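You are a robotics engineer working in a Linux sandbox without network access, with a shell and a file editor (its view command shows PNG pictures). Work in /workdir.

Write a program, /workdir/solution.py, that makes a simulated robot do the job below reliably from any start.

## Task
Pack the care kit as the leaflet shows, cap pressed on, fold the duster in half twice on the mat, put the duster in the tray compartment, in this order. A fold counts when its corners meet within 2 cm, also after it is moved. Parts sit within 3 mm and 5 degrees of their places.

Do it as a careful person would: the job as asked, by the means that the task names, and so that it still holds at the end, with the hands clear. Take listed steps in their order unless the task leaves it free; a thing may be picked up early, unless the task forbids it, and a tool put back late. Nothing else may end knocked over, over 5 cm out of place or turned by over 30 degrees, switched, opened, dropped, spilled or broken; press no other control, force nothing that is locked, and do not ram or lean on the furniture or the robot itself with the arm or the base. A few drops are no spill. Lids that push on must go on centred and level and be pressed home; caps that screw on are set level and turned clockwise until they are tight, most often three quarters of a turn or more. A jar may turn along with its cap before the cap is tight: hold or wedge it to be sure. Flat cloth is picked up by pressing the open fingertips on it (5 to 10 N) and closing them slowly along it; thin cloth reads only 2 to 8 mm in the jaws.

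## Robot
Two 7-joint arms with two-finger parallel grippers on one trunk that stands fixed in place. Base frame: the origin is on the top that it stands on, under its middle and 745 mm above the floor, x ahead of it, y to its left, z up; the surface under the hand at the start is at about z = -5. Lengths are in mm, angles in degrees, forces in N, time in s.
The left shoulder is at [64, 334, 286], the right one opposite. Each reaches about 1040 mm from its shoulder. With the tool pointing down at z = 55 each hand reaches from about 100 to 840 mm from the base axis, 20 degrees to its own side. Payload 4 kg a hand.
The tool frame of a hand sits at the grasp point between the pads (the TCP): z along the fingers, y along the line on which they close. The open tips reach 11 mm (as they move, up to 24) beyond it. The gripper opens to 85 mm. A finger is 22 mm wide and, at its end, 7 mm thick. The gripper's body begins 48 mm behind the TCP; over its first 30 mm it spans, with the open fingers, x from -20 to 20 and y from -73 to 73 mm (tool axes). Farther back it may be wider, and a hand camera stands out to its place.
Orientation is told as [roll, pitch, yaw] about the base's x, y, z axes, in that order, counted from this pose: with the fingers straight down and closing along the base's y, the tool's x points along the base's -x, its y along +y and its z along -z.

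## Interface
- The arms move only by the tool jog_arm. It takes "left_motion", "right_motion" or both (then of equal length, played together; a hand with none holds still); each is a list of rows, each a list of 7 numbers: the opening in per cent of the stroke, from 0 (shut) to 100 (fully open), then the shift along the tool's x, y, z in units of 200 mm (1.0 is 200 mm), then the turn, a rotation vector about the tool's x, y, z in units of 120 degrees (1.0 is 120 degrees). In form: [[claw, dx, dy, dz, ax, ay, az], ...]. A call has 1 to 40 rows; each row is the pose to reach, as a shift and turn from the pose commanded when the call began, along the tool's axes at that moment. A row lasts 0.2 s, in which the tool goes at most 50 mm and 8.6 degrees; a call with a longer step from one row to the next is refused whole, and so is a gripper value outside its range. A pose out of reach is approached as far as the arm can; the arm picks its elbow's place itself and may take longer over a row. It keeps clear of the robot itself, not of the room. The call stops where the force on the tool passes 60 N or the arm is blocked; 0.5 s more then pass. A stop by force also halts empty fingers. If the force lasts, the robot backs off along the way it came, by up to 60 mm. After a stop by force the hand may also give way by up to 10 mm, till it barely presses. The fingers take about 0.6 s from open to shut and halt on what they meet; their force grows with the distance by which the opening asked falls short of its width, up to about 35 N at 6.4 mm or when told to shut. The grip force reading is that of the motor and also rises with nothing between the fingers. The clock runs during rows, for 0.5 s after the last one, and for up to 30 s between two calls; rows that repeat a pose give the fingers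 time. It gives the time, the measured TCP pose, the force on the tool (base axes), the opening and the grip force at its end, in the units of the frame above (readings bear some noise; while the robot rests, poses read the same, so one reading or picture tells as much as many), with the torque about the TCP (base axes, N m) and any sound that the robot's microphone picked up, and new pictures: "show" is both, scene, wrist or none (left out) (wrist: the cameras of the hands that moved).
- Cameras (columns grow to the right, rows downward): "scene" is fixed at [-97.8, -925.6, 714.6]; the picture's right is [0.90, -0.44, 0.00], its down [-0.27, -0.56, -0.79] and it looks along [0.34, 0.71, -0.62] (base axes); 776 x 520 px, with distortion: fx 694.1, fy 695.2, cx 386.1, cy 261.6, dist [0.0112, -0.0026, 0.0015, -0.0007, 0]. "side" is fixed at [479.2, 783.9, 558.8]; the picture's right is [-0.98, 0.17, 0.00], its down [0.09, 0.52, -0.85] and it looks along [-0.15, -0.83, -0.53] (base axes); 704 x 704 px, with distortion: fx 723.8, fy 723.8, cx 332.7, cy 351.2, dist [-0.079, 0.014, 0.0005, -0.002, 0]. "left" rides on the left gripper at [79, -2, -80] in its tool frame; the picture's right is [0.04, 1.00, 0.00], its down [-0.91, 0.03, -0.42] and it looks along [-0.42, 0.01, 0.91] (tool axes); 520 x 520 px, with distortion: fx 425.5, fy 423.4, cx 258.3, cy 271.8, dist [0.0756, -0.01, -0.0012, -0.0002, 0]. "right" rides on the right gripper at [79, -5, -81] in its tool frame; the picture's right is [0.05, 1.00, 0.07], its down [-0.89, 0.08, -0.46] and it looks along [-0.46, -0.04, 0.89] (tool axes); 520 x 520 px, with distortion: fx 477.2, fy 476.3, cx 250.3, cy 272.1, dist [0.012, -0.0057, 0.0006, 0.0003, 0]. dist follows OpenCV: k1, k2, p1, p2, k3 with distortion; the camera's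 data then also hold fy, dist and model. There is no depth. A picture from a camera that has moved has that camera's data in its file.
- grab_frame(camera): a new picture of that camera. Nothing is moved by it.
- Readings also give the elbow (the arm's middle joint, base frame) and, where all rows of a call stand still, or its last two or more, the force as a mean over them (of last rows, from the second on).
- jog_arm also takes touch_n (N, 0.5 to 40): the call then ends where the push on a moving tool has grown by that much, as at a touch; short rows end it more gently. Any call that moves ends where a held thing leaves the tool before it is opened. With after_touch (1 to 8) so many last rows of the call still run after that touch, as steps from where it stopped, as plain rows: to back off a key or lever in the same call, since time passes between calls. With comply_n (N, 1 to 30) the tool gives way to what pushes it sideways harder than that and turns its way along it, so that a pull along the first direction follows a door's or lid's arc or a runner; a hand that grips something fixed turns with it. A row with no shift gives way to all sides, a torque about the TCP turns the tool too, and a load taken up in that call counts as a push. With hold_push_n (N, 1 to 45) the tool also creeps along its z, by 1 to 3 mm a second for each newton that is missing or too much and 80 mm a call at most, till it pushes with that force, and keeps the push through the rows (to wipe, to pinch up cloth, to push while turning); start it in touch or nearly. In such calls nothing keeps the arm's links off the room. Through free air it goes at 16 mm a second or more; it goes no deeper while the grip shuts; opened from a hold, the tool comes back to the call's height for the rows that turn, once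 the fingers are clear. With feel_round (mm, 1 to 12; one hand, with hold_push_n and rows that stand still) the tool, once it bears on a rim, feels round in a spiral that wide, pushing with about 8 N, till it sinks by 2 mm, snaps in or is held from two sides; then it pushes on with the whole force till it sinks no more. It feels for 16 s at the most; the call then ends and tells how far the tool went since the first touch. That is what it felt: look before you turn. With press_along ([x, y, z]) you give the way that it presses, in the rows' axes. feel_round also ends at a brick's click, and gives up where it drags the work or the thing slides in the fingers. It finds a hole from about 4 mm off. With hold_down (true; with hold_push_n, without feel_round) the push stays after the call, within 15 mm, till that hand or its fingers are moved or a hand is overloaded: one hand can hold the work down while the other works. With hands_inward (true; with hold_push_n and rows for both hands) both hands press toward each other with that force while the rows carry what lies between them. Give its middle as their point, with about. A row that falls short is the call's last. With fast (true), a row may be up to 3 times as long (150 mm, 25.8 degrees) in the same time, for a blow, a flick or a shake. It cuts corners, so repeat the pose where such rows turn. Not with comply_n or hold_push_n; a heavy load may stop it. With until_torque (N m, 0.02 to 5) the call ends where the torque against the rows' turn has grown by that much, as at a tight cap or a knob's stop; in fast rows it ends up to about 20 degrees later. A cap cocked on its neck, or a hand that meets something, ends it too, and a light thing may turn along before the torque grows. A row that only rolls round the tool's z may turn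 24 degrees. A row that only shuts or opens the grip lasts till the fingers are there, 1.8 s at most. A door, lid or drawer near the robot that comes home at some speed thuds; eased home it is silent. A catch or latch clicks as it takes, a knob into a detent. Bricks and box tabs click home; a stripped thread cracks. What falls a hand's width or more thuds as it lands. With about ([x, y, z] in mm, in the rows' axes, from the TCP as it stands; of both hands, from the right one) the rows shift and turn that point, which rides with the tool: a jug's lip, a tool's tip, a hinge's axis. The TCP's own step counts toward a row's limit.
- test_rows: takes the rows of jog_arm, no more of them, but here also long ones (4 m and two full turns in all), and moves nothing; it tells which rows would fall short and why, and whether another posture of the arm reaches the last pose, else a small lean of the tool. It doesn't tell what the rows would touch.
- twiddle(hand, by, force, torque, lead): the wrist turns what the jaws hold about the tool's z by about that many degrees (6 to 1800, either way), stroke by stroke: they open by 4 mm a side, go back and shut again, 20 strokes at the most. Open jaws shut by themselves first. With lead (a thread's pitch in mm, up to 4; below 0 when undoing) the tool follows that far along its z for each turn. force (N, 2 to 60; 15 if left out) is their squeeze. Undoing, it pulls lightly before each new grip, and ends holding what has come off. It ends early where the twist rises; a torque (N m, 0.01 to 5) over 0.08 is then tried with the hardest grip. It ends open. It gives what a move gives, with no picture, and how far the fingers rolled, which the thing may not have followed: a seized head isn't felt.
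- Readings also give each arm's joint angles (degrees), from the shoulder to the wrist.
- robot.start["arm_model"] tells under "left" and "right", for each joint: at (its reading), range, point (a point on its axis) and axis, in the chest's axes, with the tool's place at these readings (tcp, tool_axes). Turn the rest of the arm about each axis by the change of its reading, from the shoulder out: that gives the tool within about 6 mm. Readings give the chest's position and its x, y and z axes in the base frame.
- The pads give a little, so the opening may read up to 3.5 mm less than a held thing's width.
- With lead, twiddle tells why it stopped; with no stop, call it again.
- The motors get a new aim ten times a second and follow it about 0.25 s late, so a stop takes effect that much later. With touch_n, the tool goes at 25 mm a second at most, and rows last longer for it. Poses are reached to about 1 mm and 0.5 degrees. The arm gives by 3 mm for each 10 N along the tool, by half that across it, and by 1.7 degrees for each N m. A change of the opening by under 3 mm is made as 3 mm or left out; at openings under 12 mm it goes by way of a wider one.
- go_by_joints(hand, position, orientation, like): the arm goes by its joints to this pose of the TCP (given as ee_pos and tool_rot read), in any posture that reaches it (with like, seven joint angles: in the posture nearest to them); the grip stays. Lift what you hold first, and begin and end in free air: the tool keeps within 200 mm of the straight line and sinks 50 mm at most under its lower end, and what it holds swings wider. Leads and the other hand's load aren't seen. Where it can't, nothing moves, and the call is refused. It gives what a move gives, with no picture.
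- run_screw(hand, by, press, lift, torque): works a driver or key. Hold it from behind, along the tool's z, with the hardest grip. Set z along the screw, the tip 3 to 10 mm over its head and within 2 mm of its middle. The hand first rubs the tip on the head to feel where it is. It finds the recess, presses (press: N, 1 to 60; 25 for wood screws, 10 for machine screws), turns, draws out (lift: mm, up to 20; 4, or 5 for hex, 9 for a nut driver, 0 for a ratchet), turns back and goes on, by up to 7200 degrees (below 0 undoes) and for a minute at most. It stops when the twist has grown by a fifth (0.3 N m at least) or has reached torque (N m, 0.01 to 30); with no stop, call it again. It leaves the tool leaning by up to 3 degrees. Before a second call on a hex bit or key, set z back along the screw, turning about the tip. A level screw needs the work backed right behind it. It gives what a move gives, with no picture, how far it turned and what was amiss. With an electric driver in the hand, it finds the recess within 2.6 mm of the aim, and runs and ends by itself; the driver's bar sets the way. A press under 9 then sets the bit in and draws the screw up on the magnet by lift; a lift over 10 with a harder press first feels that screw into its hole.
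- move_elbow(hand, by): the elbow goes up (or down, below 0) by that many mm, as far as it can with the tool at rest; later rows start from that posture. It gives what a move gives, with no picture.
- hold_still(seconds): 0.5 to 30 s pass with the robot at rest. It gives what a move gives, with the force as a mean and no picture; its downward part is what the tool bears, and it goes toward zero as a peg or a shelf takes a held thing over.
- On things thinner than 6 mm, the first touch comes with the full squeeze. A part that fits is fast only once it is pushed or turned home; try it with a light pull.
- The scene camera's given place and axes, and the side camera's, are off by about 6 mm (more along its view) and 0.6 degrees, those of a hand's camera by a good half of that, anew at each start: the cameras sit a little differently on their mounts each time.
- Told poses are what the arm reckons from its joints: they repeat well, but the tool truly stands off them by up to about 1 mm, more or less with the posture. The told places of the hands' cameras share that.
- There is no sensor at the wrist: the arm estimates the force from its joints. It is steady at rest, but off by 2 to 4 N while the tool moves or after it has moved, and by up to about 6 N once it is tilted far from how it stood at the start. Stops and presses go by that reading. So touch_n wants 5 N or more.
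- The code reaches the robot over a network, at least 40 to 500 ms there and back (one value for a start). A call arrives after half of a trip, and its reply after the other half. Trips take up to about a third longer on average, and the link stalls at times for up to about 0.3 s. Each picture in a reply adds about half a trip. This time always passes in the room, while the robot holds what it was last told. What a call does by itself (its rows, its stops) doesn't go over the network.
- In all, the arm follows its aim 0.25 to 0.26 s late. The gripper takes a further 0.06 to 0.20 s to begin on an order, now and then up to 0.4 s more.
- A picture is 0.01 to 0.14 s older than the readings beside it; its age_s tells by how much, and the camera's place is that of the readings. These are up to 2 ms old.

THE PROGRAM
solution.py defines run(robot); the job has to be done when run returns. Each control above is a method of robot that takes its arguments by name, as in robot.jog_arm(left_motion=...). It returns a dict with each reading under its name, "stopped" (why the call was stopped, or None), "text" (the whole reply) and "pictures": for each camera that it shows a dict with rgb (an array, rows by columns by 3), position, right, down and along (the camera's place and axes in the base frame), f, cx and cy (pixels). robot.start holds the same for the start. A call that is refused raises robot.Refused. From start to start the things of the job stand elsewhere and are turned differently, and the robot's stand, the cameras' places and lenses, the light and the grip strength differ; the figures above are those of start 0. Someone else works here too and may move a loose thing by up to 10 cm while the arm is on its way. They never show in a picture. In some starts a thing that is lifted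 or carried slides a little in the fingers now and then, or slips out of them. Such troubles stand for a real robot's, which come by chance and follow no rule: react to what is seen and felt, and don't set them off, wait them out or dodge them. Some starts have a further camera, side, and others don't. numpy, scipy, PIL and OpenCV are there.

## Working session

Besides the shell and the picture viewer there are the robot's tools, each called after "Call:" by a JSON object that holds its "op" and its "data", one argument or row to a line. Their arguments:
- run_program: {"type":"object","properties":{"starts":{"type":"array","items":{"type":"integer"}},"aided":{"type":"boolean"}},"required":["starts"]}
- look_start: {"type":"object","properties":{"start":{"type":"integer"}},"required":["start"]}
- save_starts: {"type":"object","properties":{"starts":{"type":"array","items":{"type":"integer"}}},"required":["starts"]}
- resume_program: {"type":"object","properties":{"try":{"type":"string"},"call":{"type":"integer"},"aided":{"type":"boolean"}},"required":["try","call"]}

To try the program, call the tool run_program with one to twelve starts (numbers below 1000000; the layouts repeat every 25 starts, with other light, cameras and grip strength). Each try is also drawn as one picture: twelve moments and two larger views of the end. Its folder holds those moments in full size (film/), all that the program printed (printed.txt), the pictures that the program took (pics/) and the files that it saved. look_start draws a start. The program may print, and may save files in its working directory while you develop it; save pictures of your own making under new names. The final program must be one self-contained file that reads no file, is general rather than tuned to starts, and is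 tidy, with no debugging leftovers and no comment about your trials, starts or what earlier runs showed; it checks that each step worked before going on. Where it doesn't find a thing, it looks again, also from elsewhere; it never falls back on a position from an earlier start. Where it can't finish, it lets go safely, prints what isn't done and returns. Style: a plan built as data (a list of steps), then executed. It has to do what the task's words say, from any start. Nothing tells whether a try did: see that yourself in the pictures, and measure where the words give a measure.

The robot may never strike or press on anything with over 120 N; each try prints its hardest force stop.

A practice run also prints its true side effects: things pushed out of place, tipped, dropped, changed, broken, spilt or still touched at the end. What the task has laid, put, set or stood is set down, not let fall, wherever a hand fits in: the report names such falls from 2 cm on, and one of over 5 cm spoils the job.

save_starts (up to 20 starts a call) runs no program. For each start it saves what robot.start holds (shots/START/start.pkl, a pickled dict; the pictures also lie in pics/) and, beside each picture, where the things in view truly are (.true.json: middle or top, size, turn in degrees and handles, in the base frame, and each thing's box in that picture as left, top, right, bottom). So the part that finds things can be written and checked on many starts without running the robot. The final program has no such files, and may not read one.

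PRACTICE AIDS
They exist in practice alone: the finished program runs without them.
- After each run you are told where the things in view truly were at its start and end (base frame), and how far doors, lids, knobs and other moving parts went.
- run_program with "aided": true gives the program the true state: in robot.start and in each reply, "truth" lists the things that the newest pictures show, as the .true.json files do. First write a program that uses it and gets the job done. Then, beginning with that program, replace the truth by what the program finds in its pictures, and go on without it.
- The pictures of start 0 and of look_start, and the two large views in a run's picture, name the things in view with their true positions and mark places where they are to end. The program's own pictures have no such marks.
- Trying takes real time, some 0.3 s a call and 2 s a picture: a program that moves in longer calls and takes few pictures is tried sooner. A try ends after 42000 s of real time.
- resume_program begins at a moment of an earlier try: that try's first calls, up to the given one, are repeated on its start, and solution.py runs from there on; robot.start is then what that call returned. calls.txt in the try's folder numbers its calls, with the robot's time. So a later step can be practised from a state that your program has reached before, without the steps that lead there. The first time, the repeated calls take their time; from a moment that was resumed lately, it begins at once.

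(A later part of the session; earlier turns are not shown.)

```bash
cd /workdir && cat src/f_pack.py src/z_plan.py
```

```text
# ---------------------------------------------------------------------------------------------
# Packing
# ---------------------------------------------------------------------------------------------

PICK_MARGIN, DROP_MARGIN = 14, 8
PECKS = np.vstack([np.zeros(3), ring(1.0, 0, 6), ring(1.9, 0, 11)])


@dataclass(frozen=True)
class Transfer:
    """A way to move a part: its poses before and after, and the tool's pose in the part's frame."""
    cost: float
    source: Pose
    target: Pose
    grip: Pose


def width_in(part, grip):
    """How wide a part is between the fingers."""
    return 2 * part.shape.half[int(abs(grip.axes[1, 1]) > 0.5)]


def fingertips(tool, gap):
    return tool.out([(x, y, tip_reach(gap)) for x in (-PAD_HALF_WIDTH, PAD_HALF_WIDTH) for y in (-gap / 2, gap / 2)])


def grip_on(bench, part, pose, yaw, pitch):
    """The tool's pose in a part's frame that holds it by its upper end, with the tips off the ground."""
    axes = hand_axes(yaw, pitch)
    width = width_in(part, Pose(Z, axes))
    beyond_middle = part.middle[2] - part.overlap + 10 * abs(cos(pitch)) + PAD_HALF_WIDTH * abs(sin(pitch))
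    pads = part.middle + np.sign(90 - abs(pitch)) * beyond_middle * Z
    tool = pose @ Pose(pads - axes[:, 2] * (tip_reach(width) - 10), axes)
    short = bench.floor_at(pose.out(pads)) + 1.5 - fingertips(tool, width)[:, 2].min()
    return pose.inverse() @ (tool + max(short, 0) * Z)


def site_cost(arm, tool, gap, blocks, rise):
    """How awkward it is to bring the tool straight down to a pose; infinite if it can't be done."""
    lean = np.degrees(np.arctan2(tool.axes[2, 0], -tool.axes[2, 2]))
    if abs(tool.axes[2, 1]) > 0.2 or not -48 < lean < 62:
        return np.inf
    poses = [tool + height * Z for height in np.linspace(0, rise, 3)]
    slack = min(map(arm.slack, poses))
    if slack < 1:
        return np.inf
    lowest = fingertips(tool, gap)[:, 2].min()
    room = arm.clearance(poses, [block for block in blocks if block.top > lowest - 0.5], gap, np.empty((0, 3)))
    if room < 1:
        return np.inf
    twist, bend, roll = abs(arm.joints_for(tool)[4:])
    return (2 * max(0, 8 - slack) + 0.3 * max(0, 14 - room) ** 2 + 0.3 * abs(lean)
            + 0.15 * twist + max(0, 15 - bend) + 0.05 * roll)


def turns_of(part, pose):
    """The poses in which a part looks the same, turned about its own axis."""
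    if part.shape.rough:
        return [pose, pose @ upright(np.zeros(3), 180)]
    return [pose @ upright(np.zeros(3), bearing(pose.axes[2]) + yaw) for yaw in range(0, 360, 10)]


def plan_transfer(bench, part, source, target):
    """The handiest way to take a part from one pose to another in one grip, if there is one."""
    arm, best = bench.right, Transfer(np.inf, source, target, None)
    rise = part.overlap + 30
    at_source, at_target = bench.blocks(arm, part), bench.blocks(arm, part, BOTTLE if part is CAP else part)
    sources = [source, part.flipped(source)] if part in EITHER_END_UP else [source]
    for pitch in sorted(range(-180, 180, 5), key=abs):
        for end_up, yaw in product(sources, (0, 90) if part.shape.rough else (0,)):
            if target.axes[2, 2] > 0.9 and (0.6 * abs(pitch) >= best.cost or abs(pitch) > 60):
                continue
            width = width_in(part, upright(Z, yaw))
            picks = [(pose, grip_on(bench, part, pose, yaw, pitch)) for pose in turns_of(part, end_up)
                     if abs((pose.axes @ hand_axes(yaw))[2, 1]) < 0.2]
            costs = [site_cost(arm, pose @ grip, width + PICK_MARGIN, at_source, rise) for pose, grip in picks]
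            if min(costs, default=np.inf) < best.cost:
                pose, grip = picks[np.argmin(costs)]
                for goal in turns_of(part, target):
                    cost = min(costs) + site_cost(arm, goal @ grip + 4 * Z, width + DROP_MARGIN, at_target, rise)
                    if cost < best.cost:
                        best = Transfer(cost, pose, goal, grip)
    return best if best.grip else None


def free_spot(bench, part):
    """A bare place on the table between the parts' places and the right arm's reach."""
    blocks = bench.ground()[1:] + bench.parts(part) + bench.room()
    spots = [bench.tray.out([x, y, -TRAY_HEIGHT]) for x in range(-260, 170, 20) for y in range(-300, 110, 20)]
    return max(spots, key=lambda spot: min(80, *(block.distance(spot + Z) for block in blocks))
               - 0.15 * abs(norm(level(spot - bench.right.shoulder)) - 400) - 0.1 * norm(spot - bench.tray.at))


def plan_detour(bench, part, source):
    """A way to put a part down on the table so that it is easier to pack from there."""
    spot, seat = free_spot(bench, part), bench.tray @ part.seat
    inward = bearing(bench.right.shoulder - spot)
    rests = [part.rest(spot, spin((inward + yaw) * Z) @ spin(tip * Y) @ spin(90 * Z))
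             for tip, yaw in ((0, 0), (0, 90), (90, 0), (90, 180))]
    for rest in rests:
        transfer = plan_transfer(bench, part, source, rest)
        if transfer:
            return transfer
    raise Trouble(f"the {part.name} lies where it can't be gripped")


def approach(bench, part, transfer):
    """Bring the open hand over a part and see that it is still there. Gives its pose, if it is."""
    arm, width = bench.right, width_in(part, transfer.grip)
    above = transfer.source @ transfer.grip + (part.overlap + 30) * Z
    arm.set_gap(width + PICK_MARGIN)
    arm.travel(above, bench.blocks(arm))
    arm.move(above)
    up = abs(transfer.source.axes[2])
    give = np.r_[4 - 3.3 * up, 0.7 + 4 * up]
    pose, score = bench.judge(part, [transfer.source], [arm.look()], give, (16, 10, 6, 4))[0]
    return pose if score > LIKELY - 0.1 else None


def shut_on(arm, part, width):
    arm.move((arm.aim, width), (arm.aim, width - 6), (arm.aim, 0), rows=2, dwell=2)
    if abs(arm.gap + 1.5 - width) > 4.5:
        raise Trouble(f"the fingers did not shut on the {part.name}")


def grip_seen(part, grip, view, blocks=(), sway=0.1):
    """The grip on a held part as a picture shows it: the part may have slid down or swung between the pads."""
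    tool, across = view.tool, abs(grip.axes[:, 1])
    held = tool @ grip.inverse()
    give = np.r_[sway + 0.15 * across + 4 * abs(held.axes[2]), 0.15 + 6 * sway * across]
    pivot = grip.out((tip_reach(width_in(part, grip)) - 12) * Z)
    poses = [fit(part.shape, held + -slide * Z, [view], give, blocks, (10, 6, 4, 3), pivot) for slide in range(0, 15, 3)]
    shares = [support(part.shape, pose, [view], blocks) - 0.005 * norm(pose.at - held.at) for pose in poses]
    return poses[np.argmax(shares)].inverse() @ tool if max(shares) > 0.3 else grip


def pull_out(bench, part, grip):
    """Lift a gripped part; one that sits tight is worked loose."""
    arm, start = bench.right, bench.right.aim
    arm.move(start + 7 * Z, step=3, dwell=1)
    if arm.pose.at[2] < start.at[2] + 4.5:
        for rise in range(7, 31, 4):
            arm.move(*[start @ grip.inverse() @ upright(0 * Z, 12 * (-1) ** k) @ grip + (rise + k * 0.67) * Z
                       for k in range(6)], start + (rise + 4) * Z, dwell=1)
            if arm.pose.at[2] > arm.aim.at[2] - 1:
                break
    arm.move(start + 45 * Z, step=12)
    arm.check()
    return grip


def pick(bench, part, pose, grip):
    """Take a part from above and lift it. Gives the grip on it."""
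    arm, tool = bench.right, pose @ grip
    arm.settle(Pose(level(tool.at) + arm.aim.at[2] * Z, tool.axes))
    if not arm.move(tool, step=5, touch_n=9) and arm.pose.at[2] > tool.at[2] + 3:
        raise Trouble(f"the fingers met something above the {part.name}")
    off_aim = tool.into(arm.pose.at) * [1, 0, 1]
    shut_on(arm, part, width_in(part, grip))
    grip = grip @ upright(off_aim)
    del bench.places[part]
    arm.load = grip.into(part.skin[::3])
    grip = pull_out(bench, part, grip)
    return grip_seen(part, grip, arm.look(), bench.ground())


def hover(bench, part, target, grip, height):
    """Hold a part over its seat and see again how both lie. Gives the seat's pose and the grip."""
    arm = bench.right
    arm.settle(target @ grip + (part.depth + height) * Z)
    view = arm.look()
    if arm.gap < width_in(part, grip) - 6:
        raise Trouble(f"the {part.name} slipped out of the fingers")
    grip = grip_seen(part, grip, view)
    screens = bench.parts() + [part.block(view.tool @ grip.inverse())]
    tray = fit(TRAY, bench.tray, [view], (5, 5, 0.3, 0, 0, 0.7), screens, (16, 8, 4, 3), level(part.seat.at))
    if support(TRAY, tray, [view], screens) < 0.4:
        raise Trouble("the tray is not where it was")
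    target, bench.tray = tray @ bench.tray.inverse() @ target, tray
    return target, grip


def insert(bench, part, target, grip):
    """Lower a held part into its seat; where it lands on the rim, try again a little aside."""
    arm = bench.right
    arm.travel(target @ grip + (part.depth + 30) * Z, bench.blocks(arm))
    for height in (24, 5):
        target, grip = hover(bench, part, target, grip, height)
    home, clear = target @ grip, part.depth + 3.5
    lowest = max(-3, bench.tray.at[2] + 1.5 - fingertips(home, arm.gap)[:, 2].min())
    for aside in PECKS:
        arm.settle(home + aside + clear * Z)
        arm.move(home + aside + lowest * Z, step=1.5, touch_n=6)
        height = arm.pose.at[2] - home.at[2]
        if height < part.depth - 4.5:
            return
        clear = max(height, part.depth - 1) + 2.5
    arm.move(arm.aim + 15 * Z)
    raise Trouble(f"the {part.name} did not go into its seat")


def release(bench, rise):
    """Open the right hand a little and take it straight up."""
    arm = bench.right
    arm.load = np.empty((0, 3))
    arm.set_gap(arm.gap + DROP_MARGIN, 3)
    arm.move(arm.aim + rise * Z, step=15)


def set_down(bench, part, target, grip):
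    """Put a held part down on the table."""
    arm = bench.right
    arm.travel(target @ grip + 30 * Z, bench.blocks(arm))
    arm.move(target @ grip + -4 * Z, step=2.5, touch_n=6)
    release(bench, part.overlap + 30)
    bench.places[part] = target


def press_home(bench, part, most):
    """Press on a part in its seat with the shut fingertips, harder and harder until it snaps or the most."""
    arm, top = bench.right, bench.places[part].out(2 * part.middle)
    blocks = bench.blocks(arm, part)
    tools = [Pose(top + tip_reach(0) * Z, hand_axes(yaw)) for yaw in range(0, 360, 15)]
    tool = min(tools, key=lambda tool: site_cost(arm, tool + -8 * Z, 0, blocks, 40))
    arm.set_gap(0)
    arm.travel(tool + 25 * Z, bench.blocks(arm))
    arm.settle(tool + 8 * Z)
    arm.move(tool + -(part.depth + 3) * Z, step=2, touch_n=7)
    push(arm, most)
    arm.move(tool + 30 * Z, step=10)


def push(arm, most):
    """Bear down in small steps until something snaps or the force is reached, then ease off."""
    for _ in range(14):
        arm.move(arm.aim + -2 * Z, step=1, dwell=1)
        if "snap" in arm.body.reply["text"] or arm.reading("force")[2] > most:
            break
    arm.move(arm.pose, step=3)


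def proud_by(bench, part):
    """How far a part stands above its place in the tray; None if it is not in its seat."""
    arm, seat = bench.right, bench.tray @ part.seat
    arm.set_gap(STROKE)
    views = [view for turn in (-50, 50) for view in bench.look_at(arm, seat.out(2 * part.middle), 220, turn, -15, part)]
    screens = bench.parts(part) + [part.block(seat)]
    bench.tray = fit(TRAY, bench.tray, views, (5, 5, 0.3, 0, 0, 1), screens, (14, 8, 4, 3))
    seat = bench.tray @ part.seat
    guesses = [seat + rise * Z for rise in np.arange(0, part.depth, 4)]
    pose, score = bench.judge(part, guesses, views, (0.6, 0.6, 3, 1, 1, 1))[0]
    if score < LIKELY - 0.1:
        return None
    bench.places[part] = pose
    return pose.at[2] - seat.at[2]


def pack(bench, attempt, part):
    """Take a part to its seat in the tray and see that it is home."""
    arm = bench.right
    if part not in bench.places:
        arm.set_gap(STROKE)
        bench.search(part, arm.pose.at)
    direct = plan_transfer(bench, part, bench.places[part], bench.tray @ part.seat)
    transfer = direct or plan_detour(bench, part, bench.places[part])
    pose = approach(bench, part, transfer)
    if pose is None:
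        del bench.places[part]
        raise Trouble(f"the {part.name} is not where it was")
    try:
        grip = pick(bench, part, pose, transfer.grip)
        if not direct:
            set_down(bench, part, transfer.target, grip)
            raise Trouble(f"the {part.name} had to be turned first")
        insert(bench, part, transfer.target, grip)
    except Trouble:
        bench.places.pop(part, None)
        if len(arm.load) and arm.gap > 8:
            set_down(bench, part, pose, transfer.grip)
        else:
            release(bench, 40)
        raise
    if part is CAP:
        push(arm, 20)
    release(bench, part.overlap + 30)
    for force in (30, 45, 52, None):
        proud = proud_by(bench, part)
        if proud is None:
            raise Trouble(f"the {part.name} is not in its seat")
        if proud < 1.2:
            bench.packed.append(part)
            return
        if force:
            press_home(bench, part, force)
    raise Trouble(f"the {part.name} does not go home")


# ---------------------------------------------------------------------------------------------
# The plan
# ---------------------------------------------------------------------------------------------

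@dataclass(frozen=True)
class Step:
    """A step of the job. Its action checks its own outcome and raises Trouble if that is not right."""
    name: str
    action: object
    arguments: tuple = ()
    attempts: int = 3


PLAN = [
    Step("find the tray, the mat and the leaflet", find_furniture),
    Step("find the parts of the kit", find_parts),
    *(Step(f"pack the {part.name}", pack, (part,), 8) for part in LOOSE + RACKED),
]


def carry_out(bench, step):
    for attempt in range(step.attempts):
        try:
            step.action(bench, attempt, *step.arguments)
            return True
        except Trouble as trouble:
            print(f"{step.name}: {trouble}")
    return False


def run(robot):
    bench = Bench(robot)
    for index, step in enumerate(PLAN):
        if not carry_out(bench, step):
            print("Not done:", "; ".join(step.name for step in PLAN[index:]))
            return
```

```bash
cd /workdir && cat mk.sh lg.sh dev/hooks.py dev/hooks2.py dev/tb.py dev/x.py ds.py fake.py
```

```text
#!/bin/bash
# mk.sh files... : builds solution.py with the arm model embedded (for resumes)
cd /workdir; cat "$@" > solution.py
python3 - <<'F'
import pickle,sys; sys.path.insert(0,'/workdir')
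from tu import *
open('/workdir/solution.py','a').write('AM=%r\n'%pickle.dumps(start(0)['arm_model']).hex())
F
#!/bin/bash
# lg.sh N pattern
cd /workdir; n=$(ls runs | tail -1 | cut -d_ -f1); for d in $(ls -dv runs/${n}_*); do echo $d; grep -E "$1" $d/log.txt | sed 's/aim.* F / /; s/q \[[^]]*\]//; s/\.0\b//g'| cut -c1-${2:-150}; done

# ---- dev hooks
import pickle, time
_LOG=open('log.txt','w')
def log(*a): _LOG.write(' '.join(str(np.round(x,1).tolist()) if isinstance(x,(np.ndarray,float)) else str(x) for x in a)+'\n'); _LOG.flush()
TRUTH={}
_call=Body.call
def _logged(self,control,**k):
    try: r=_call(self,control,**k)
    except Trouble as e: log('REFUSED',e); raise
    Body.n=getattr(Body,'n',0)+1
    extra=[l[:200] for l in r['text'].split('\n') if not l.startswith(('left_','right_','chest','t:','picture')) and 'joints allow' not in l]
    for h in ('left','right'):
        if h+'_motion' in k or k.get('hand')==h:
            log('#%d t%.1f'%(Body.n,r['t']),control[:3],h[0],{a:b for a,b in k.items() if a in('touch_n','hold_push_n','feel_round','comply_n')} or '',r[h+'_ee_pos'],r[h+'_tool_rot'],'F',r[h+'_force'],'gap',r[h+'_finger_gap'],r[h+'_finger_force'],'q',[round(x) for x in r[h+'_joint angles']],extra or '')
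    return r
Body.call=_logged
class Spy:
    def __init__(s,r):
        s._r=r
        if 'arm_model' not in r.start: r.start['arm_model']=pickle.loads(bytes.fromhex(AM))
        for t in r.start.get('truth',[]): TRUTH[t['name']]=t
    def __getattr__(s,k): return getattr(s._r,k)
    def grab_frame(s,camera):
        r=s._r.grab_frame(camera=camera); Body.n=getattr(Body,'n',0)+1
        for t in r.get('truth',[]):
            o=TRUTH.get(t['name']); TRUTH[t['name']]=t
        Spy.last=r
        log('#%d PIC'%Body.n,camera,getattr(Spy,'tag',''))
        return r

import builtins, traceback, sys
DATA=[]; TN={p:('small wax tin' if p is TIN else p.name) for p in LOOSE+RACKED}
def print(*a): log('REP !!',*[str(x)[:230] for x in a])
def _stack(): return '/'.join(f.name for f in traceback.extract_stack()[:-2] if f.name not in('<module>','run','carry_out','_run','w','_look','<genexpr>','look_at','_co','_judge') and 'solution' in f.filename)
def _look(self):
    Spy.tag=_stack(); p=self.body.robot.grab_frame(camera=self.name)['pictures'][self.name]
    DATA.append(dict(tag=Spy.tag,n=Body.n,pic={**p,'rgb':cv2.imencode('.png',p['rgb'])[1]},truth=Spy.last.get('truth'),hand=self.name,cam=(self.camera_error.at,self.camera_error.axes),
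        reply={k:v for k,v in self.body.reply.items() if k.startswith(('left_','right_'))}))
    return View(self,p)
Arm.look=_look
def terr(part,pose):
    t=TRUTH.get(TN[part])
    return (pose.out(part.middle)-t['centre'],'tilt',round(np.degrees(np.arccos(np.clip(pose.axes[2,2],-1,1)))),t['tilt']) if t else (pose.out(part.middle),'tilt',round(np.degrees(np.arccos(np.clip(pose.axes[2,2],-1,1)))))
def trace(o,name,f):
    g=o[name] if isinstance(o,dict) else getattr(o,name)
    def w(*a,**k):
        t=time.process_time(); r=g(*a,**k); log('TR',name,*f(r,*a,**k),'(%.1fs)'%(time.process_time()-t)); return r
    o.__setitem__(name,w) if isinstance(o,dict) else setattr(o,name,w)
G_=globals()
trace(Bench,'judge',lambda r,b,p,*a:(_stack().split('/')[-2:],p.name,[round(float(x[1]),2) for x in r[:3]],*(terr(p,r[0][0]) if r else ())))
trace(G_,'plan_transfer',lambda r,b,p,*a:(p.name,)+((r.cost,'pitch',round(np.degrees(np.arctan2(r.grip.axes[2,0],-r.grip.axes[2,2])))) if r else (None,)))
trace(G_,'grip_seen',lambda r,p,g,v,*a:(p.name,(g@r.inverse()).at,spin_of((g@r.inverse()).axes),round(support(p.shape,v.tool@r.inverse(),[v]),2)*100,*terr(p,v.tool@r.inverse())))
trace(G_,'proud_by',lambda r,b,p:(p.name,r,TRUTH and TRUTH[TN[p]]['foot_top_z'][0]-TRUTH['wooden tray']['foot_top_z'][1]-p.seat.at[2]))
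def _P(p): return None if p is None else (p.at,p.axes)
def dump_state(b):
    return dict(n=Body.n,**{k:_P(getattr(b,k)) for k in('tray','mat','rack','leaflet')},places={p.name:_P(q) for p,q in b.places.items()},packed=[p.name for p in b.packed],cam=[_P(b.left.camera_error),_P(b.right.camera_error)],searching=b.searching,tcp=b.right.pose.at)
def load_state(b,s):
    N={p.name:p for p in TN}
    for k in('tray','mat','rack','leaflet'): setattr(b,k,s[k] and Pose(*s[k]))
    b.places={N[k]:Pose(*v) for k,v in s['places'].items()}; b.packed=[N[k] for k in s['packed']]; b.searching=s['searching']
    b.left.camera_error,b.right.camera_error=[Pose(*c) for c in s['cam']]
STATES={}
_carry=carry_out
def _co(b,step):
    STATES[step.name]=dump_state(b); log('REP STEP',step.name,'#%d'%Body.n); return _carry(b,step)
carry_out=_co
_run=run
def run(robot):
    try: _run(Spy(robot))
    except Exception: log('REP CRASH',traceback.format_exc()[-900:])
    finally: pickle.dump(DATA,open('data.pkl','wb')); pickle.dump(STATES,open('states.pkl','wb')); log('REP END')

def tpose(n): t=TRUTH[n]; return upright([*t['centre'][:2],t['foot_top_z'][0]],t['yaw'])
def truth_bench(b,attempt=0):
    T=TRUTH; park(b,b.left)
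    if not all(k in T for k in list(TN.values())+['mat','tray compartment','duster']): b.look_around(OVERVIEW,600,0)
    z=T['mat']['top'][2]-3; c=T['tray compartment']
    b.tray=upright([*c['top'][:2],z+30],c['yaw']+90)@upright(-70*X); b.mat=upright(T['mat']['top'],T['mat']['yaw']+90)
    b.leaflet=tpose('leaflet').turned(90*Z)@upright(-95*X) if 'leaflet' in T else b.mat@upright([197,-200,-3])
    S=[tpose(TN[p]) for p in RACKED]; b.rack=upright(level(np.mean([s.at for s in S],0))+(z+18)*Z,S[0].yaw+90)
    b.places={p:tpose(TN[p]) for p in TN if TN[p] in T}; b.searching=False

def exp(b,attempt):
    p=BRUSH; R=b.right; t=plan_transfer(b,p,b.places[p],b.tray@p.seat); G=t.source@t.grip
    R.set_gap(30); R.travel(G+85*Z,b.blocks(R)); R.settle(G+60*Z); R.move(G,step=10); R.settle(G); shut_on(R,p,16); z0=TRUTH[p.name]['centre'][2]
    o=[]
    for h in range(4,44,3):
        R.move(G+h*Z,step=1.5,dwell=2); R.look()
        o.append('%d:%.0f/%.0f/%.0fN/%d'%(h,R.pose.at[2]-G.at[2],TRUTH[p.name]['centre'][2]-z0,-R.reading('force')[2],TRUTH[p.name]['tilt']))
        if R.reading('force')[2]>-3: break
    log('REP',float(R.reading('finger_force')),*o)
PLAN=[Step('t',truth_bench),Step('x',exp,(),1)]
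import sys,pickle,glob,time; sys.path.insert(0,'/workdir')
for f in sorted(glob.glob('/workdir/src/[a-z]_*.py')): exec(compile(open(f).read(),f,'exec'))
np.set_printoptions(precision=2,suppress=True,linewidth=170)
class FA:
    def __init__(s): s.camera_error=upright(np.zeros(3)); s.name='right'
RUNS=sorted(glob.glob('/workdir/runs/032_*'),key=lambda d:int(d.split('start')[1]))
def load(d,cal=True,only=None):
    a=FA(); o=[]; T={}
    if cal: a.camera_error=Pose(*pickle.load(open(d+'/cal.pkl','rb'))['cam'])
    for e in pickle.load(open(d+'/data.pkl','rb')):
        T={**T,**{t['name']:t for t in e['truth'] or []}}
        if e['hand']!='right' or (only and not e['tag'].startswith(only)): continue
        r=e['reply']; a.pose=Pose(np.array(r['right_ee_pos']),Rotation.from_euler('xyz',r['right_tool_rot'],degrees=True).as_matrix()@FINGERS_DOWN); a.gap=r['right_finger_gap']
        v=View(a,{**e['pic'],'rgb':cv2.imdecode(e['pic']['rgb'],1)}); v.tag=e['tag']; v.T=T; v.e=e; o.append(v)
    return o
def ttray(T): t=T['wooden tray']; return upright([*t['centre'][:2],t['foot_top_z'][1]],t['yaw']+90)
def tpose(T,n): t=T[n]; return upright([*t['centre'][:2],t['foot_top_z'][0]],t['yaw'])
def draw(v,items,size=None,crop=None,blocks=(),text=''):
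    im=v.rgb[...,::-1].copy(); k=1; o=np.zeros(2)
    if crop is not None:
        c=v.project(crop[0]); r=crop[1]*v.focal[0]/norm(v.camera.at-crop[0]); k=size/2/r; o=c-r
    elif size: k=size/520
    size=size or 520
    im=cv2.warpAffine(im,np.array([[k,0,-k*o[0]],[0,k,-k*o[1]]]),(size,size),flags=cv2.INTER_CUBIC); im=np.clip(im*min(2,230/max(1,np.percentile(im,99))),0,255).astype(np.uint8)
    for j,(shape,pose) in enumerate(items):
        P=shape.outline(pose.into(v.camera.at))[0]; P=pose.out(P); P=P[v.sees(P,blocks)]
        for p in (v.project(P)-o)*k: cv2.circle(im,tuple((p*8).astype(int)),8,[(255,0,255),(0,255,0),(255,255,0),(0,0,255)][j%4],-1,cv2.LINE_AA,3)
    cv2.putText(im,text,(2,12),0,.42,(0,0,255),1); return im
def save(o,cols):
    o=list(o)
    while len(o)%cols: o.append(o[0]*0)
    cv2.imwrite('/workdir/v/m.png',np.vstack([np.hstack(o[i:i+cols]) for i in range(0,len(o),cols)]))
TN={p:('small wax tin' if p is TIN else p.name) for p in LOOSE+RACKED}
from tu import truth
def fbench(d):
    b=Bench.__new__(Bench); b.body=Body.__new__(Body); b.body.left=b.left=FA(); b.body.right=b.right=FA()
    b.left.shoulder=np.array([60,330,286.]); b.right.shoulder=np.array([60,-330,286.])
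    b.tray=Pose(*pickle.load(open(d+'/cal.pkl','rb'))['tray']); b.mat=b.rack=b.leaflet=None; b.places={}; b.packed=[]
    return b
def runs(*ns): return [d for n in ns for d in sorted(glob.glob('/workdir/runs/%03d_*'%n),key=lambda d:int(d.split('start')[1]))]
def load2(d,pat=''):
    import re; o=[]; T={}
    for e in pickle.load(open(d+'/data.pkl','rb')):
        T={**T,**{t['name']:t for t in e['truth'] or []}}
        if not re.search(pat,e['tag']): continue
        a=FA(); h=a.name=e['hand']; a.camera_error=Pose(*e['cam']); r=e['reply']
        a.pose=Pose(np.array(r[h+'_ee_pos']),Rotation.from_euler('xyz',r[h+'_tool_rot'],degrees=True).as_matrix()@FINGERS_DOWN); a.gap=r[h+'_finger_gap']
        v=View(a,{**e['pic'],'rgb':cv2.imdecode(e['pic']['rgb'],1)}); v.tag=e['tag']; v.T=T; v.n=e['n']; v.e=e; o.append(v)
    return o
def step_at(d,n):
    S=pickle.load(open(d+'/states.pkl','rb')); k=[k for k in S if S[k]['n']<n][-1]; return k,S[k]
def sbench(s):
    b=Bench.__new__(Bench); b.body=Body.__new__(Body); b.body.left=b.left=FA(); b.body.right=b.right=FA()
    b.left.shoulder=np.array([60,330,286.]); b.right.shoulder=np.array([60,-330,286.]); N={p.name:p for p in TN}
    for k in('tray','mat','rack','leaflet'): setattr(b,k,s[k] and Pose(*s[k]))
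    b.places={N[k]:Pose(*v) for k,v in s['places'].items()}; b.packed=[N[k] for k in s['packed']]; return b
exec(open('/workdir/ds.py').read())
from tu import start
import copy
class FR:
    class Refused(Exception): pass
    def __init__(s,n): s.start=start(n); s.r={k:v for k,v in s.start.items() if k!='pictures'}; s.r.update(stopped=None,text=''); s.log=[]; s.b=None
    def grab_frame(s,camera): return s.start
    def setp(s,h,p):
        a=getattr(s.b,h); s.r[h+'_ee_pos']=p.at; s.r[h+'_tool_rot']=Rotation.from_matrix(p.axes@FINGERS_DOWN).as_euler('xyz',degrees=True); s.r[h+'_joint angles']=a.joints_for(p); s.log.append((h,p))
    def go_by_joints(s,hand,position,orientation,like):
        s.setp(hand,Pose(np.array(position),Rotation.from_euler('xyz',orientation,degrees=True).as_matrix()@FINGERS_DOWN)); return s.r
    def jog_arm(s,**k):
        for h in('left','right'):
            if h+'_motion' in k: a=getattr(s.b,h); s.setp(h,a.aim); s.r[h+'_finger_gap']=a.aim_gap
        return s.r
def tbench(n):
    r=FR(n); b=r.b=Bench(r); T=truth(n); z=T['mat']['top'][2]-3; c=T['tray compartment']
    b.tray=upright([*c['top'][:2],z+30],c['yaw']+90)@upright(-70*X); b.mat=upright(T['mat']['top'],T['mat']['yaw']+90)
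    b.leaflet=tpose(T,'leaflet').turned(90*Z)@upright(-95*X) if 'leaflet' in T else b.mat@upright([197,-200,-3])
    S=[tpose(T,TN[p]) for p in RACKED]; b.rack=upright(level(np.mean([s.at for s in S],0))+(z+18)*Z,S[0].yaw+90)
    b.places={p:tpose(T,TN[p]) for p in TN}; b.searching=False; b.T=T
    return b
```

```bash
cd /workdir && cat tu.py; cat dev/base1.py; tail -n 60 runs/021_start0/solution.py | cut -c1-400 | grep -v '^AM='
```

```text
import json,glob,pickle,numpy as np
def truth(s):
    T={}
    for f in glob.glob(f'/workdir/shots/{s}/pics/*.true.json'):
        for t in json.load(open(f))['things']: T[t['name']]=t
    return T
def start(s): return pickle.load(open(f'/workdir/shots/{s}/start.pkl','rb'))
import numpy as np, cv2, pickle
from scipy.spatial.transform import Rotation as Rot
DOWN=np.diag([-1.,1.,-1.])
_LOG=open('log.txt','w')
def print(*a): _LOG.write(' '.join(map(str,a))+'\n'); _LOG.flush()
def rpy(r): return Rot.from_euler('xyz',r,degrees=True).as_matrix()@DOWN
def unit(v): v=np.array(v,float); return v/np.linalg.norm(v)
def lean(az,t):
    "wrist leans toward azimuth az by t degrees"
    a=np.radians(az); return Rot.from_rotvec(np.radians(t)*np.array([-np.sin(a),np.cos(a),0])).as_matrix()
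def tip(g): return np.sqrt(57.1**2-(g/2-5)**2)-32.6
def azi(v): return np.degrees(np.arctan2(v[1],v[0]))
class B:
    def __init__(s,robot):
        s.r=robot; s.last=robot.start
        s.claw={h:(robot.start[h+'_finger_gap']/.852 if robot.start[h+'_finger_force']<3 else 0) for h in('left','right')}
        s.claw={h:min(100,max(0,v)) for h,v in s.claw.items()}
        s.cmd={h:s.pose(h) for h in('left','right')}; s.n=0
    def pose(s,h): return np.array(s.last[h+'_ee_pos']),rpy(s.last[h+'_tool_rot'])
    def log(s,hs):
        L=s.last; s.n+=1
        extra=[l for l in L['text'].split('\n') if not l.startswith(('left_','right_','chest','t:','picture')) and 'joints allow' not in l]
        for h in hs: print('#%d t%.1f'%(s.n,L['t']),h[0],'aim',np.round(s.cmd[h][0],1),'at',L[h+'_ee_pos'],L[h+'_tool_rot'],'F',L[h+'_force'],'gap',L[h+'_finger_gap'],L[h+'_finger_force'],'q',[round(x) for x in L[h+'_joint angles']],[e[:90] for e in extra] or '')
    def go(s,paths,step=45,ang=8,hold=0,n=1,**k):
        "paths: {hand:[(p,R[,gap]),...]}"
        hs=list(paths); rows={h:[] for h in hs}
        cur={h:(*s.cmd[h],s.claw[h]) for h in hs}
        for j in range(len(paths[hs[0]])):
            m=n; seg={}
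            for h in hs:
                w=paths[h][j]; p,R,c=cur[h]
                q=np.array(w[0],float) if w[0] is not None else p; Q=w[1] if w[1] is not None else R; d=min(100,w[2]/.85) if len(w)>2 else c
                rv=Rot.from_matrix(R.T@Q).as_rotvec(); seg[h]=(q,Q,d,rv)
                m=int(max(m,np.ceil(np.linalg.norm(q-p)/step),np.ceil(np.degrees(np.linalg.norm(rv))/ang)))
            for h in hs:
                p,R,c=cur[h]; q,Q,d,rv=seg[h]
                for i in range(1,m+1): rows[h].append((p+(q-p)*i/m,R@Rot.from_rotvec(rv*i/m).as_matrix(),c+(d-c)*i/m))
                cur[h]=(q,Q,d)
        for h in hs: rows[h]+=[rows[h][-1]]*hold
        N=len(rows[hs[0]]); show=k.pop('show',None)
        for a in range(0,N,40):
            arg={}
            for h in hs:
                p0,R0=s.cmd[h]
                arg[h+'_motion']=[[float(np.clip(c,0,100)),*map(float,R0.T@(p-p0)/200),*map(float,Rot.from_matrix(R0.T@R).as_rotvec(degrees=True)/120)] for p,R,c in rows[h][a:a+40]]
                p,R,c=rows[h][a:a+40][-1]; s.cmd[h]=(p,R); s.claw[h]=c
            if show and a+40>=N: arg['show']=show
            s.last=s.r.jog_arm(**arg,**k); s.log(hs)
            short='out of reach' in s.last['text']
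            if short or s.last['stopped'] or 'hold_push_n' in k or 'comply_n' in k:
                for h in hs: s.cmd[h]=s.pose(h)
            if s.last['stopped'] or short: break
        return s.last
    def duster(s,cam='side'):
        r=s.r.grab_frame(camera=cam); s.n+=1
        for t in r['truth']:
            if t['name']=='duster': print('  duster',t['own_corners'],'top',t['top_z'],'open',t['lies_open']); return np.array(t['own_corners'])

Z=np.array([0,0,1.])
T=lambda p,R,g=0:(p-R[:,2]*tip(g),R,g)
def pinch(b,a,R,G,F=7):
    b.go({h:[T(a[h]+Z*14,R[h],G)] for h in a})
    b.go({h:[(None,None)] for h in a},hold=7,hold_push_n=F)
    for i in range(3):
        if not b.go({h:[(None,None,0)] for h in a},n=10 if i==0 else 2,hold=1,hold_push_n=F,show='wrist')['stopped']: break
def fold1(b,G=60,side=35,LEAN=20,release=True,F=7,off=0,shift=0):
    NL,NR,FR,FL=[np.array(c) for t in b.r.start['truth'] if t['name']=='duster' for c in t['own_corners']]
    u=unit(FL+FR-NL-NR); v=unit(FL-FR)
    a={'left':(FL+NL)/2-v*side-u*off,'right':(FR+NR)/2+v*side-u*off}; R0=rpy([0,0,azi(u)+90]); d=u
    b.go({'left':[T(a['left']+Z*100,R0,G)]})
    b.go({'right':[([400,-100,300],R0),T(a['right']+Z*100,R0,G)]})
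    pinch(b,a,{h:R0 for h in a},G,F)
    a['left']=a['left']+v*3+u*shift; a['right']=a['right']-v*3+u*shift
    b.go({h:[T(a[h]+Z*150,R0),T(a[h]+Z*142-d*100,R0)] for h in a},step=15,hold=3); b.duster()
    b.go({h:[T(a[h]+Z*z+d*x,lean(azi(d),LEAN*f)@R0) for x,z,f in ((-65,108,.1),(-20,70,.4),(20,35,.8),(60,16,1))] for h in a},step=12)
    if not release: return a,u,v
    b.go({h:[T(a[h]+Z*(18+LEAN/3)+d*60,b.cmd[h][1],45)] for h in a},n=4)
    b.go({h:[(b.cmd[h][0]+Z*100+d*20,R0)] for h in a},step=25)
    return b.duster()

def scoop(b,h,e,v,R,L,F=8,tilt=2,out=12):
    G=L+out; a=e+v*(L-G/2)
    R=lean(azi(-v),tilt)@R
    b.go({h:[T(a+Z*100,R,G),T(a+Z*14,R,G)]})
    b.go({h:[(None,None)]},hold=7,hold_push_n=F)
    b.go({h:[(b.cmd[h][0]+v*G/2,None,0)]},n=16,hold=2,hold_push_n=F,show='wrist')
    return e+v*L

def rz(a): return Rot.from_euler('z',a,degrees=True).as_matrix()
def fold1r(b,G=55,side=22,F=8,LEAN=20,sh=0):
    NL,NR,FR,FL=[np.array(c) for t in b.r.start['truth'] if t['name']=='duster' for c in t['own_corners']]
    u=unit(FL+FR-NL-NR); v=unit(FL-FR); c=(NL+NR+FR+FL)/4; y=azi(u)
    a={'left':(FL+NL)/2-v*side,'right':(FR+NR)/2+v*side}; R0=rpy([0,0,y+270])
    b.go({'left':[([380,200,280],rpy([0,0,135])),T(a['left']+Z*100,R0,G)],'right':[([400,-330,300],rpy([0,0,135])),([380,-150,300],R0)]})
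    b.go({'right':[T(a['right']+Z*100,R0,G)]})
    pinch(b,a,{h:R0 for h in a},G,F)
    a['left']=a['left']+v*3; a['right']=a['right']-v*3
    d=-v
    b.go({h:[T(a[h]+Z*150,R0)] for h in a},step=15)
    b.go({h:[T(c+rz(-90*f)@(a[h]-c)+Z*(150-8*f)-d*(110+sh)*f,rz(-90*f)@R0) for f in np.linspace(0,1,19)[1:]] for h in a},step=25,hold=3)
    a={h:c+rz(-90)@(a[h]-c)-d*(10+sh) for h in a}; R0=rz(-90)@R0
    b.go({h:[T(a[h]+Z*z+d*x,lean(azi(d),LEAN*f)@R0) for x,z,f in ((-65,108,.1),(-20,70,.4),(20,35,.8),(60,16,1))] for h in a},step=12)
    b.go({h:[T(a[h]+Z*(18+LEAN/3)+d*60,b.cmd[h][1],45)] for h in a},n=4)
    b.go({h:[(b.cmd[h][0]+Z*100+d*20,R0)] for h in a},step=25)
    b.go({'left':[(c+v*150+u*80+Z*150,rpy([0,0,y+225])),(c+v*170+Z*150,rpy([0,0,y+270]))],'right':[(c-v*170-u*80+Z*150,rpy([0,0,y+135])),(c-v*170+Z*150,rpy([0,0,y+90]))]})
    return b.duster()
def shut(b,hs,F,**k):
    b.go({h:[(None,None)] for h in hs},hold=7,hold_push_n=F)
    for i in range(3):
        if not b.go({h:[(None,None,0)] for h in hs},n=10 if i==0 else 2,hold=1,hold_push_n=F,**k)['stopped']: break
def snap(b,*cams):
    for c in cams: b.r.grab_frame(camera=c); b.n+=1
def spread(C): return round(max(np.linalg.norm(p-q) for p in C for q in C))
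def lay(b,a,R,d,zend,drag,LEAN=0,show=None):
    "a: end tip points"
    pts=[(-150-drag,135,0),(-125-drag,105,.1),(-85-drag,72,.4),(-45-drag,42,.7),(-drag,zend+12,.9),(0,zend,1)]
    b.go({h:[T(a[h]+Z*z+d*x,lean(azi(d),LEAN*f)@R[h]) for x,z,f in pts[:1]] for h in a},step=15,hold=3); b.duster()
    b.go({h:[T(a[h]+Z*z+d*x,lean(azi(d),LEAN*f)@R[h]) for x,z,f in pts[1:]] for h in a},step=12)
def stroke(b,h,q,R,G,dv,F):
    b.go({h:[T(q+Z*8,R,G)]},step=20)
    b.go({h:[(None,None)]},hold=7,hold_push_n=F)
    b.go({h:[(b.cmd[h][0]+dv,None)]},n=8,hold_push_n=F)
def tips(b,h): p,R=b.pose(h); return p+R[:,2]*tip(0)
def rep(b,name,u,cam='right'):
    r=b.r.grab_frame(camera=cam); b.n+=1
    for t in r['truth']:
        if t['name']=='duster':
            C=np.array(t['own_corners']); D=(C-C.mean(0))@np.c_[u,np.cross(Z,u),Z]
            print('REP',name,'spread',spread(C),np.round(D).astype(int).tolist(),'top',t['top_z'],t['lies_open']); return C
def pat(b,h,q,R,G,F=8):
    b.go({h:[T(q+Z*35,R,G),T(q+Z*8,R,G)]},step=25)
    b.go({h:[(None,None)]},hold=5,hold_push_n=F)
    b.go({h:[T(q+Z*35,R,G)]},step=25)
def fold1o(b,over=33,G=55,side=22,F=8,LEAN=20,du=15,xend=117):
    "fold 1 laid with its open edge over the left edge of the mat"
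    tr={t['name']:t for t in b.r.start['truth']}
    NL,NR,FR,FL=np.array(tr['duster']['own_corners']); M=tr['mat']; mc=np.array(M['top']); ym=M['yaw']+90
    u=unit(FL+FR-NL-NR); v=unit(FL-FR); c=(NL+NR+FR+FL)/4; y=azi(u); ym=y+(ym-y+90)%180-90
    um=rz(ym)[:,0]; vm=rz(ym)[:,1]; e=mc+vm*(190+over)+um*du; e[2]=c[2]
    a={'left':(FL+NL)/2-v*side,'right':(FR+NR)/2+v*side}; R0=rpy([0,0,y+270])
    b.go({'left':[([380,200,280],rpy([0,0,135])),T(a['left']+Z*100,R0,G)],'right':[([400,-330,300],rpy([0,0,135])),([380,min(-150,a['right'][1]-50),300],R0)]})
    b.go({'right':[T(a['right']+Z*100,R0,G)]})
    pinch(b,a,{h:R0 for h in a},G,F)
    a['left']=a['left']+v*3; a['right']=a['right']-v*3
    d=-vm; t=ym-y-90
    b.go({h:[T(a[h]+Z*150,R0)] for h in a},step=15)
    b.go({h:[T(c+rz(t*f)@(a[h]-c)+Z*(150-20*f)+(e-d*40-c)*f,lean(azi(d),LEAN*f)@rz(t*f)@R0) for f in np.linspace(0,1,19)[1:]] for h in a},step=25,hold=3)
    a={h:e+rz(t)@(a[h]-c) for h in a}; R0=rz(t)@R0
    b.go({h:[T(a[h]+Z*z+d*x,lean(azi(d),LEAN*f)@R0) for x,z,f in ((10,106,1),(57,78,1),(88,47,1),(106,25,1),(xend,15,1))] for h in a},step=12)
    b.go({h:[T(a[h]+Z*(18+LEAN/3)+d*(xend+3),b.cmd[h][1],45)] for h in a},n=4)
    b.go({h:[(b.cmd[h][0]+Z*100+d*20,R0)] for h in a},step=25)
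    c=e+d*70
    b.go({'left':[(c+vm*130+um*80+Z*150,rpy([0,0,ym+225])),(c+vm*140+Z*150,rpy([0,0,ym+270]))],'right':[(c-vm*170-um*80+Z*150,rpy([0,0,ym+135])),(c-vm*170+Z*150,rpy([0,0,ym+90]))]})
    C=b.duster('right')
    print('REP fold1',np.round((C-e)@np.c_[um,vm,Z]).astype(int).tolist())
    return C,mc,um,vm
    r=b.r.grab_frame(camera=cam); b.n+=1
    for t in r['truth']:
        if t['name']=='duster':
            C=np.array(t['own_corners']); D=(C-C.mean(0))@np.c_[u,np.cross(Z,u),Z]
            print('REP',name,'spread',spread(C),np.round(D).astype(int).tolist(),'top',t['top_z'],t['lies_open']); return C
def pat(b,h,q,R,G,F=8):
    b.go({h:[T(q+Z*35,R,G),T(q+Z*8,R,G)]},step=25)
    b.go({h:[(None,None)]},hold=5,hold_push_n=F)
    b.go({h:[T(q+Z*35,R,G)]},step=25)
def fold1o(b,over=33,G=55,side=22,F=8,LEAN=20,du=15,xend=117):
    "fold 1 laid with its open edge over the left edge of the mat"
    tr={t['name']:t for t in b.r.start['truth']}
    NL,NR,FR,FL=np.array(tr['duster']['own_corners']); M=tr['mat']; mc=np.array(M['top']); ym=M['yaw']+90
    u=unit(FL+FR-NL-NR); v=unit(FL-FR); c=(NL+NR+FR+FL)/4; y=azi(u); ym=y+(ym-y+90)%180-90
    um=rz(ym)[:,0]; vm=rz(ym)[:,1]; e=mc+vm*(190+over)+um*du; e[2]=c[2]
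    a={'left':(FL+NL)/2-v*side,'right':(FR+NR)/2+v*side}; R0=rpy([0,0,y+270])
    b.go({'left':[([380,200,280],rpy([0,0,135])),T(a['left']+Z*100,R0,G)],'right':[([400,-330,300],rpy([0,0,135])),([380,min(-150,a['right'][1]-50),300],R0)]})
    b.go({'right':[T(a['right']+Z*100,R0,G)]})
    pinch(b,a,{h:R0 for h in a},G,F)
    a['left']=a['left']+v*3; a['right']=a['right']-v*3
    d=-vm; t=ym-y-90
    b.go({h:[T(a[h]+Z*150,R0)] for h in a},step=15)
    b.go({h:[T(c+rz(t*f)@(a[h]-c)+Z*(150-20*f)+(e-d*40-c)*f,rz(t*f)@R0) for f in np.linspace(0,1,19)[1:]] for h in a},step=25,hold=3)
    a={h:e+rz(t)@(a[h]-c) for h in a}; R0=rz(t)@R0
    b.go({h:[T(a[h]+Z*z+d*x,lean(azi(d),LEAN*f)@R0) for x,z,f in ((10,106,.1),(57,78,.3),(88,47,.6),(106,25,.9),(xend,15,1))] for h in a},step=12)
    b.go({h:[T(a[h]+Z*(18+LEAN/3)+d*(xend+3),b.cmd[h][1],45)] for h in a},n=4)
    b.go({h:[(b.cmd[h][0]+Z*100+d*20,R0)] for h in a},step=25)
    c=e+d*70
    b.go({'left':[(c+vm*130+um*80+Z*150,rpy([0,0,ym+225])),(c+vm*140+Z*150,rpy([0,0,ym+270]))],'right':[(c-vm*170-um*80+Z*150,rpy([0,0,ym+135])),(c-vm*170+Z*150,rpy([0,0,ym+90]))]})
    C=b.duster('right')
    print('REP fold1',np.round((C-e)@np.c_[um,vm,Z]).astype(int).tolist())
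    return C,mc,um,vm
IDS= {(570.6, 374.9): 3, (528.6, 386.4): 75, (708.0, 376.0): 175, (540.2, 383.5): 23, (527.7, 387.7): 8, (524.4, 394.9): 225, (651.3, 388.3): 5, (729.5, 411.3): 17, (729.5, 375.7): 26, (722.2, 386.5): 21, (583.3, 384.8): 9, (729.5, 397.5): 2, (662.0, 397.7): 11, (701.0, 399.8): 25, (705.1, 364.7): 13, (722.2, 408.7): 6, (601.5, 380.9): 14, (583.5, 364.7): 19, (659.3, 380.7): 100, (664.4, 404.7): 2
def sid(robot):
    p=robot.start['pictures'].get('scene') or robot.grab_frame(camera='scene')['pictures']['scene']
    return IDS.get((p['f'],p['cx']))
def run(robot):
    b=B(robot); S=sid(robot); A,Bh='right','left'; LE=20
    ins,F,G={0:(6,8,55),25:(3,8,55),50:(9,8,55),6:(6,5,55),16:(6,12,55),14:(6,8,50),75:(0,0,0)}[S]
    C,mc,um,vm=fold1o(b,over=33 if F else 57)
    u=unit(C[3]-C[2]); u[2]=0; v=np.cross(Z,u); m=C.mean(0); m[2]-=1; w=-v
    V={'left':rpy([0,0,azi(u)+270]),'right':rpy([0,0,azi(u)+90])}
    RR=lambda h,t: lean(azi(v if h=='left' else w),t)@V[h]
    P=lambda h,s,t: m+w*(s+11*np.cos(np.radians(t))*(1 if h=='left' else -1))+Z*11*np.sin(np.radians(t))
    if not F:
        for i,f in enumerate((3,3,8,8,20,20)):
            s=1 if i%2 else -1
            q=(C[0]+C[3])/2-u*35+w*18
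            b.go({Bh:[T(q+Z*30,V[Bh],30)]}); stroke(b,Bh,q,V[Bh],30,u*s*15,f); b.go({Bh:[T(q+Z*30+u*s*15,V[Bh],30)]})
            C2=b.duster(Bh); print('REP stroke',f,s*15,np.round((C2-C)[[0,3]]@np.c_[u,v]).tolist()); C=C2
        return
    R={h:RR(h,LE) for h in V}; a={A:P(A,135,LE)+Z*3,Bh:P(Bh,ins,LE)}; o={A:w,Bh:v}
    b.go({h:[T(a[h]+Z*80+o[h]*30,R[h],G),T(a[h]+Z*20,R[h],G),T(a[h]+Z*4+o[h]*1.5,R[h],G)] for h in a},step=30,show='wrist')
    shut(b,list(a),F,show='wrist'); print('REP gaps',[b.last[h+'_finger_gap'] for h in a])
    d=um; a={h:a[h]+o[h]*2 for h in a}
    b.go({h:[T(a[h]+Z*150,R[h])] for h in a},step=12); rep(b,'hang',u,A); snap(b,Bh)
    c=(a[A]+a[Bh])/2; a={h:a[h]-c+mc+um*40 for h in a}
    lay(b,a,R,d,16,15,LEAN=30)
    b.go({h:[T(a[h]+Z*27+d*3,b.cmd[h][1],40)] for h in a},n=4)
    b.go({h:[(b.cmd[h][0]+Z*100+o[h]*40,R[h])] for h in a},step=20); rep(b,'laid',u,A)
```

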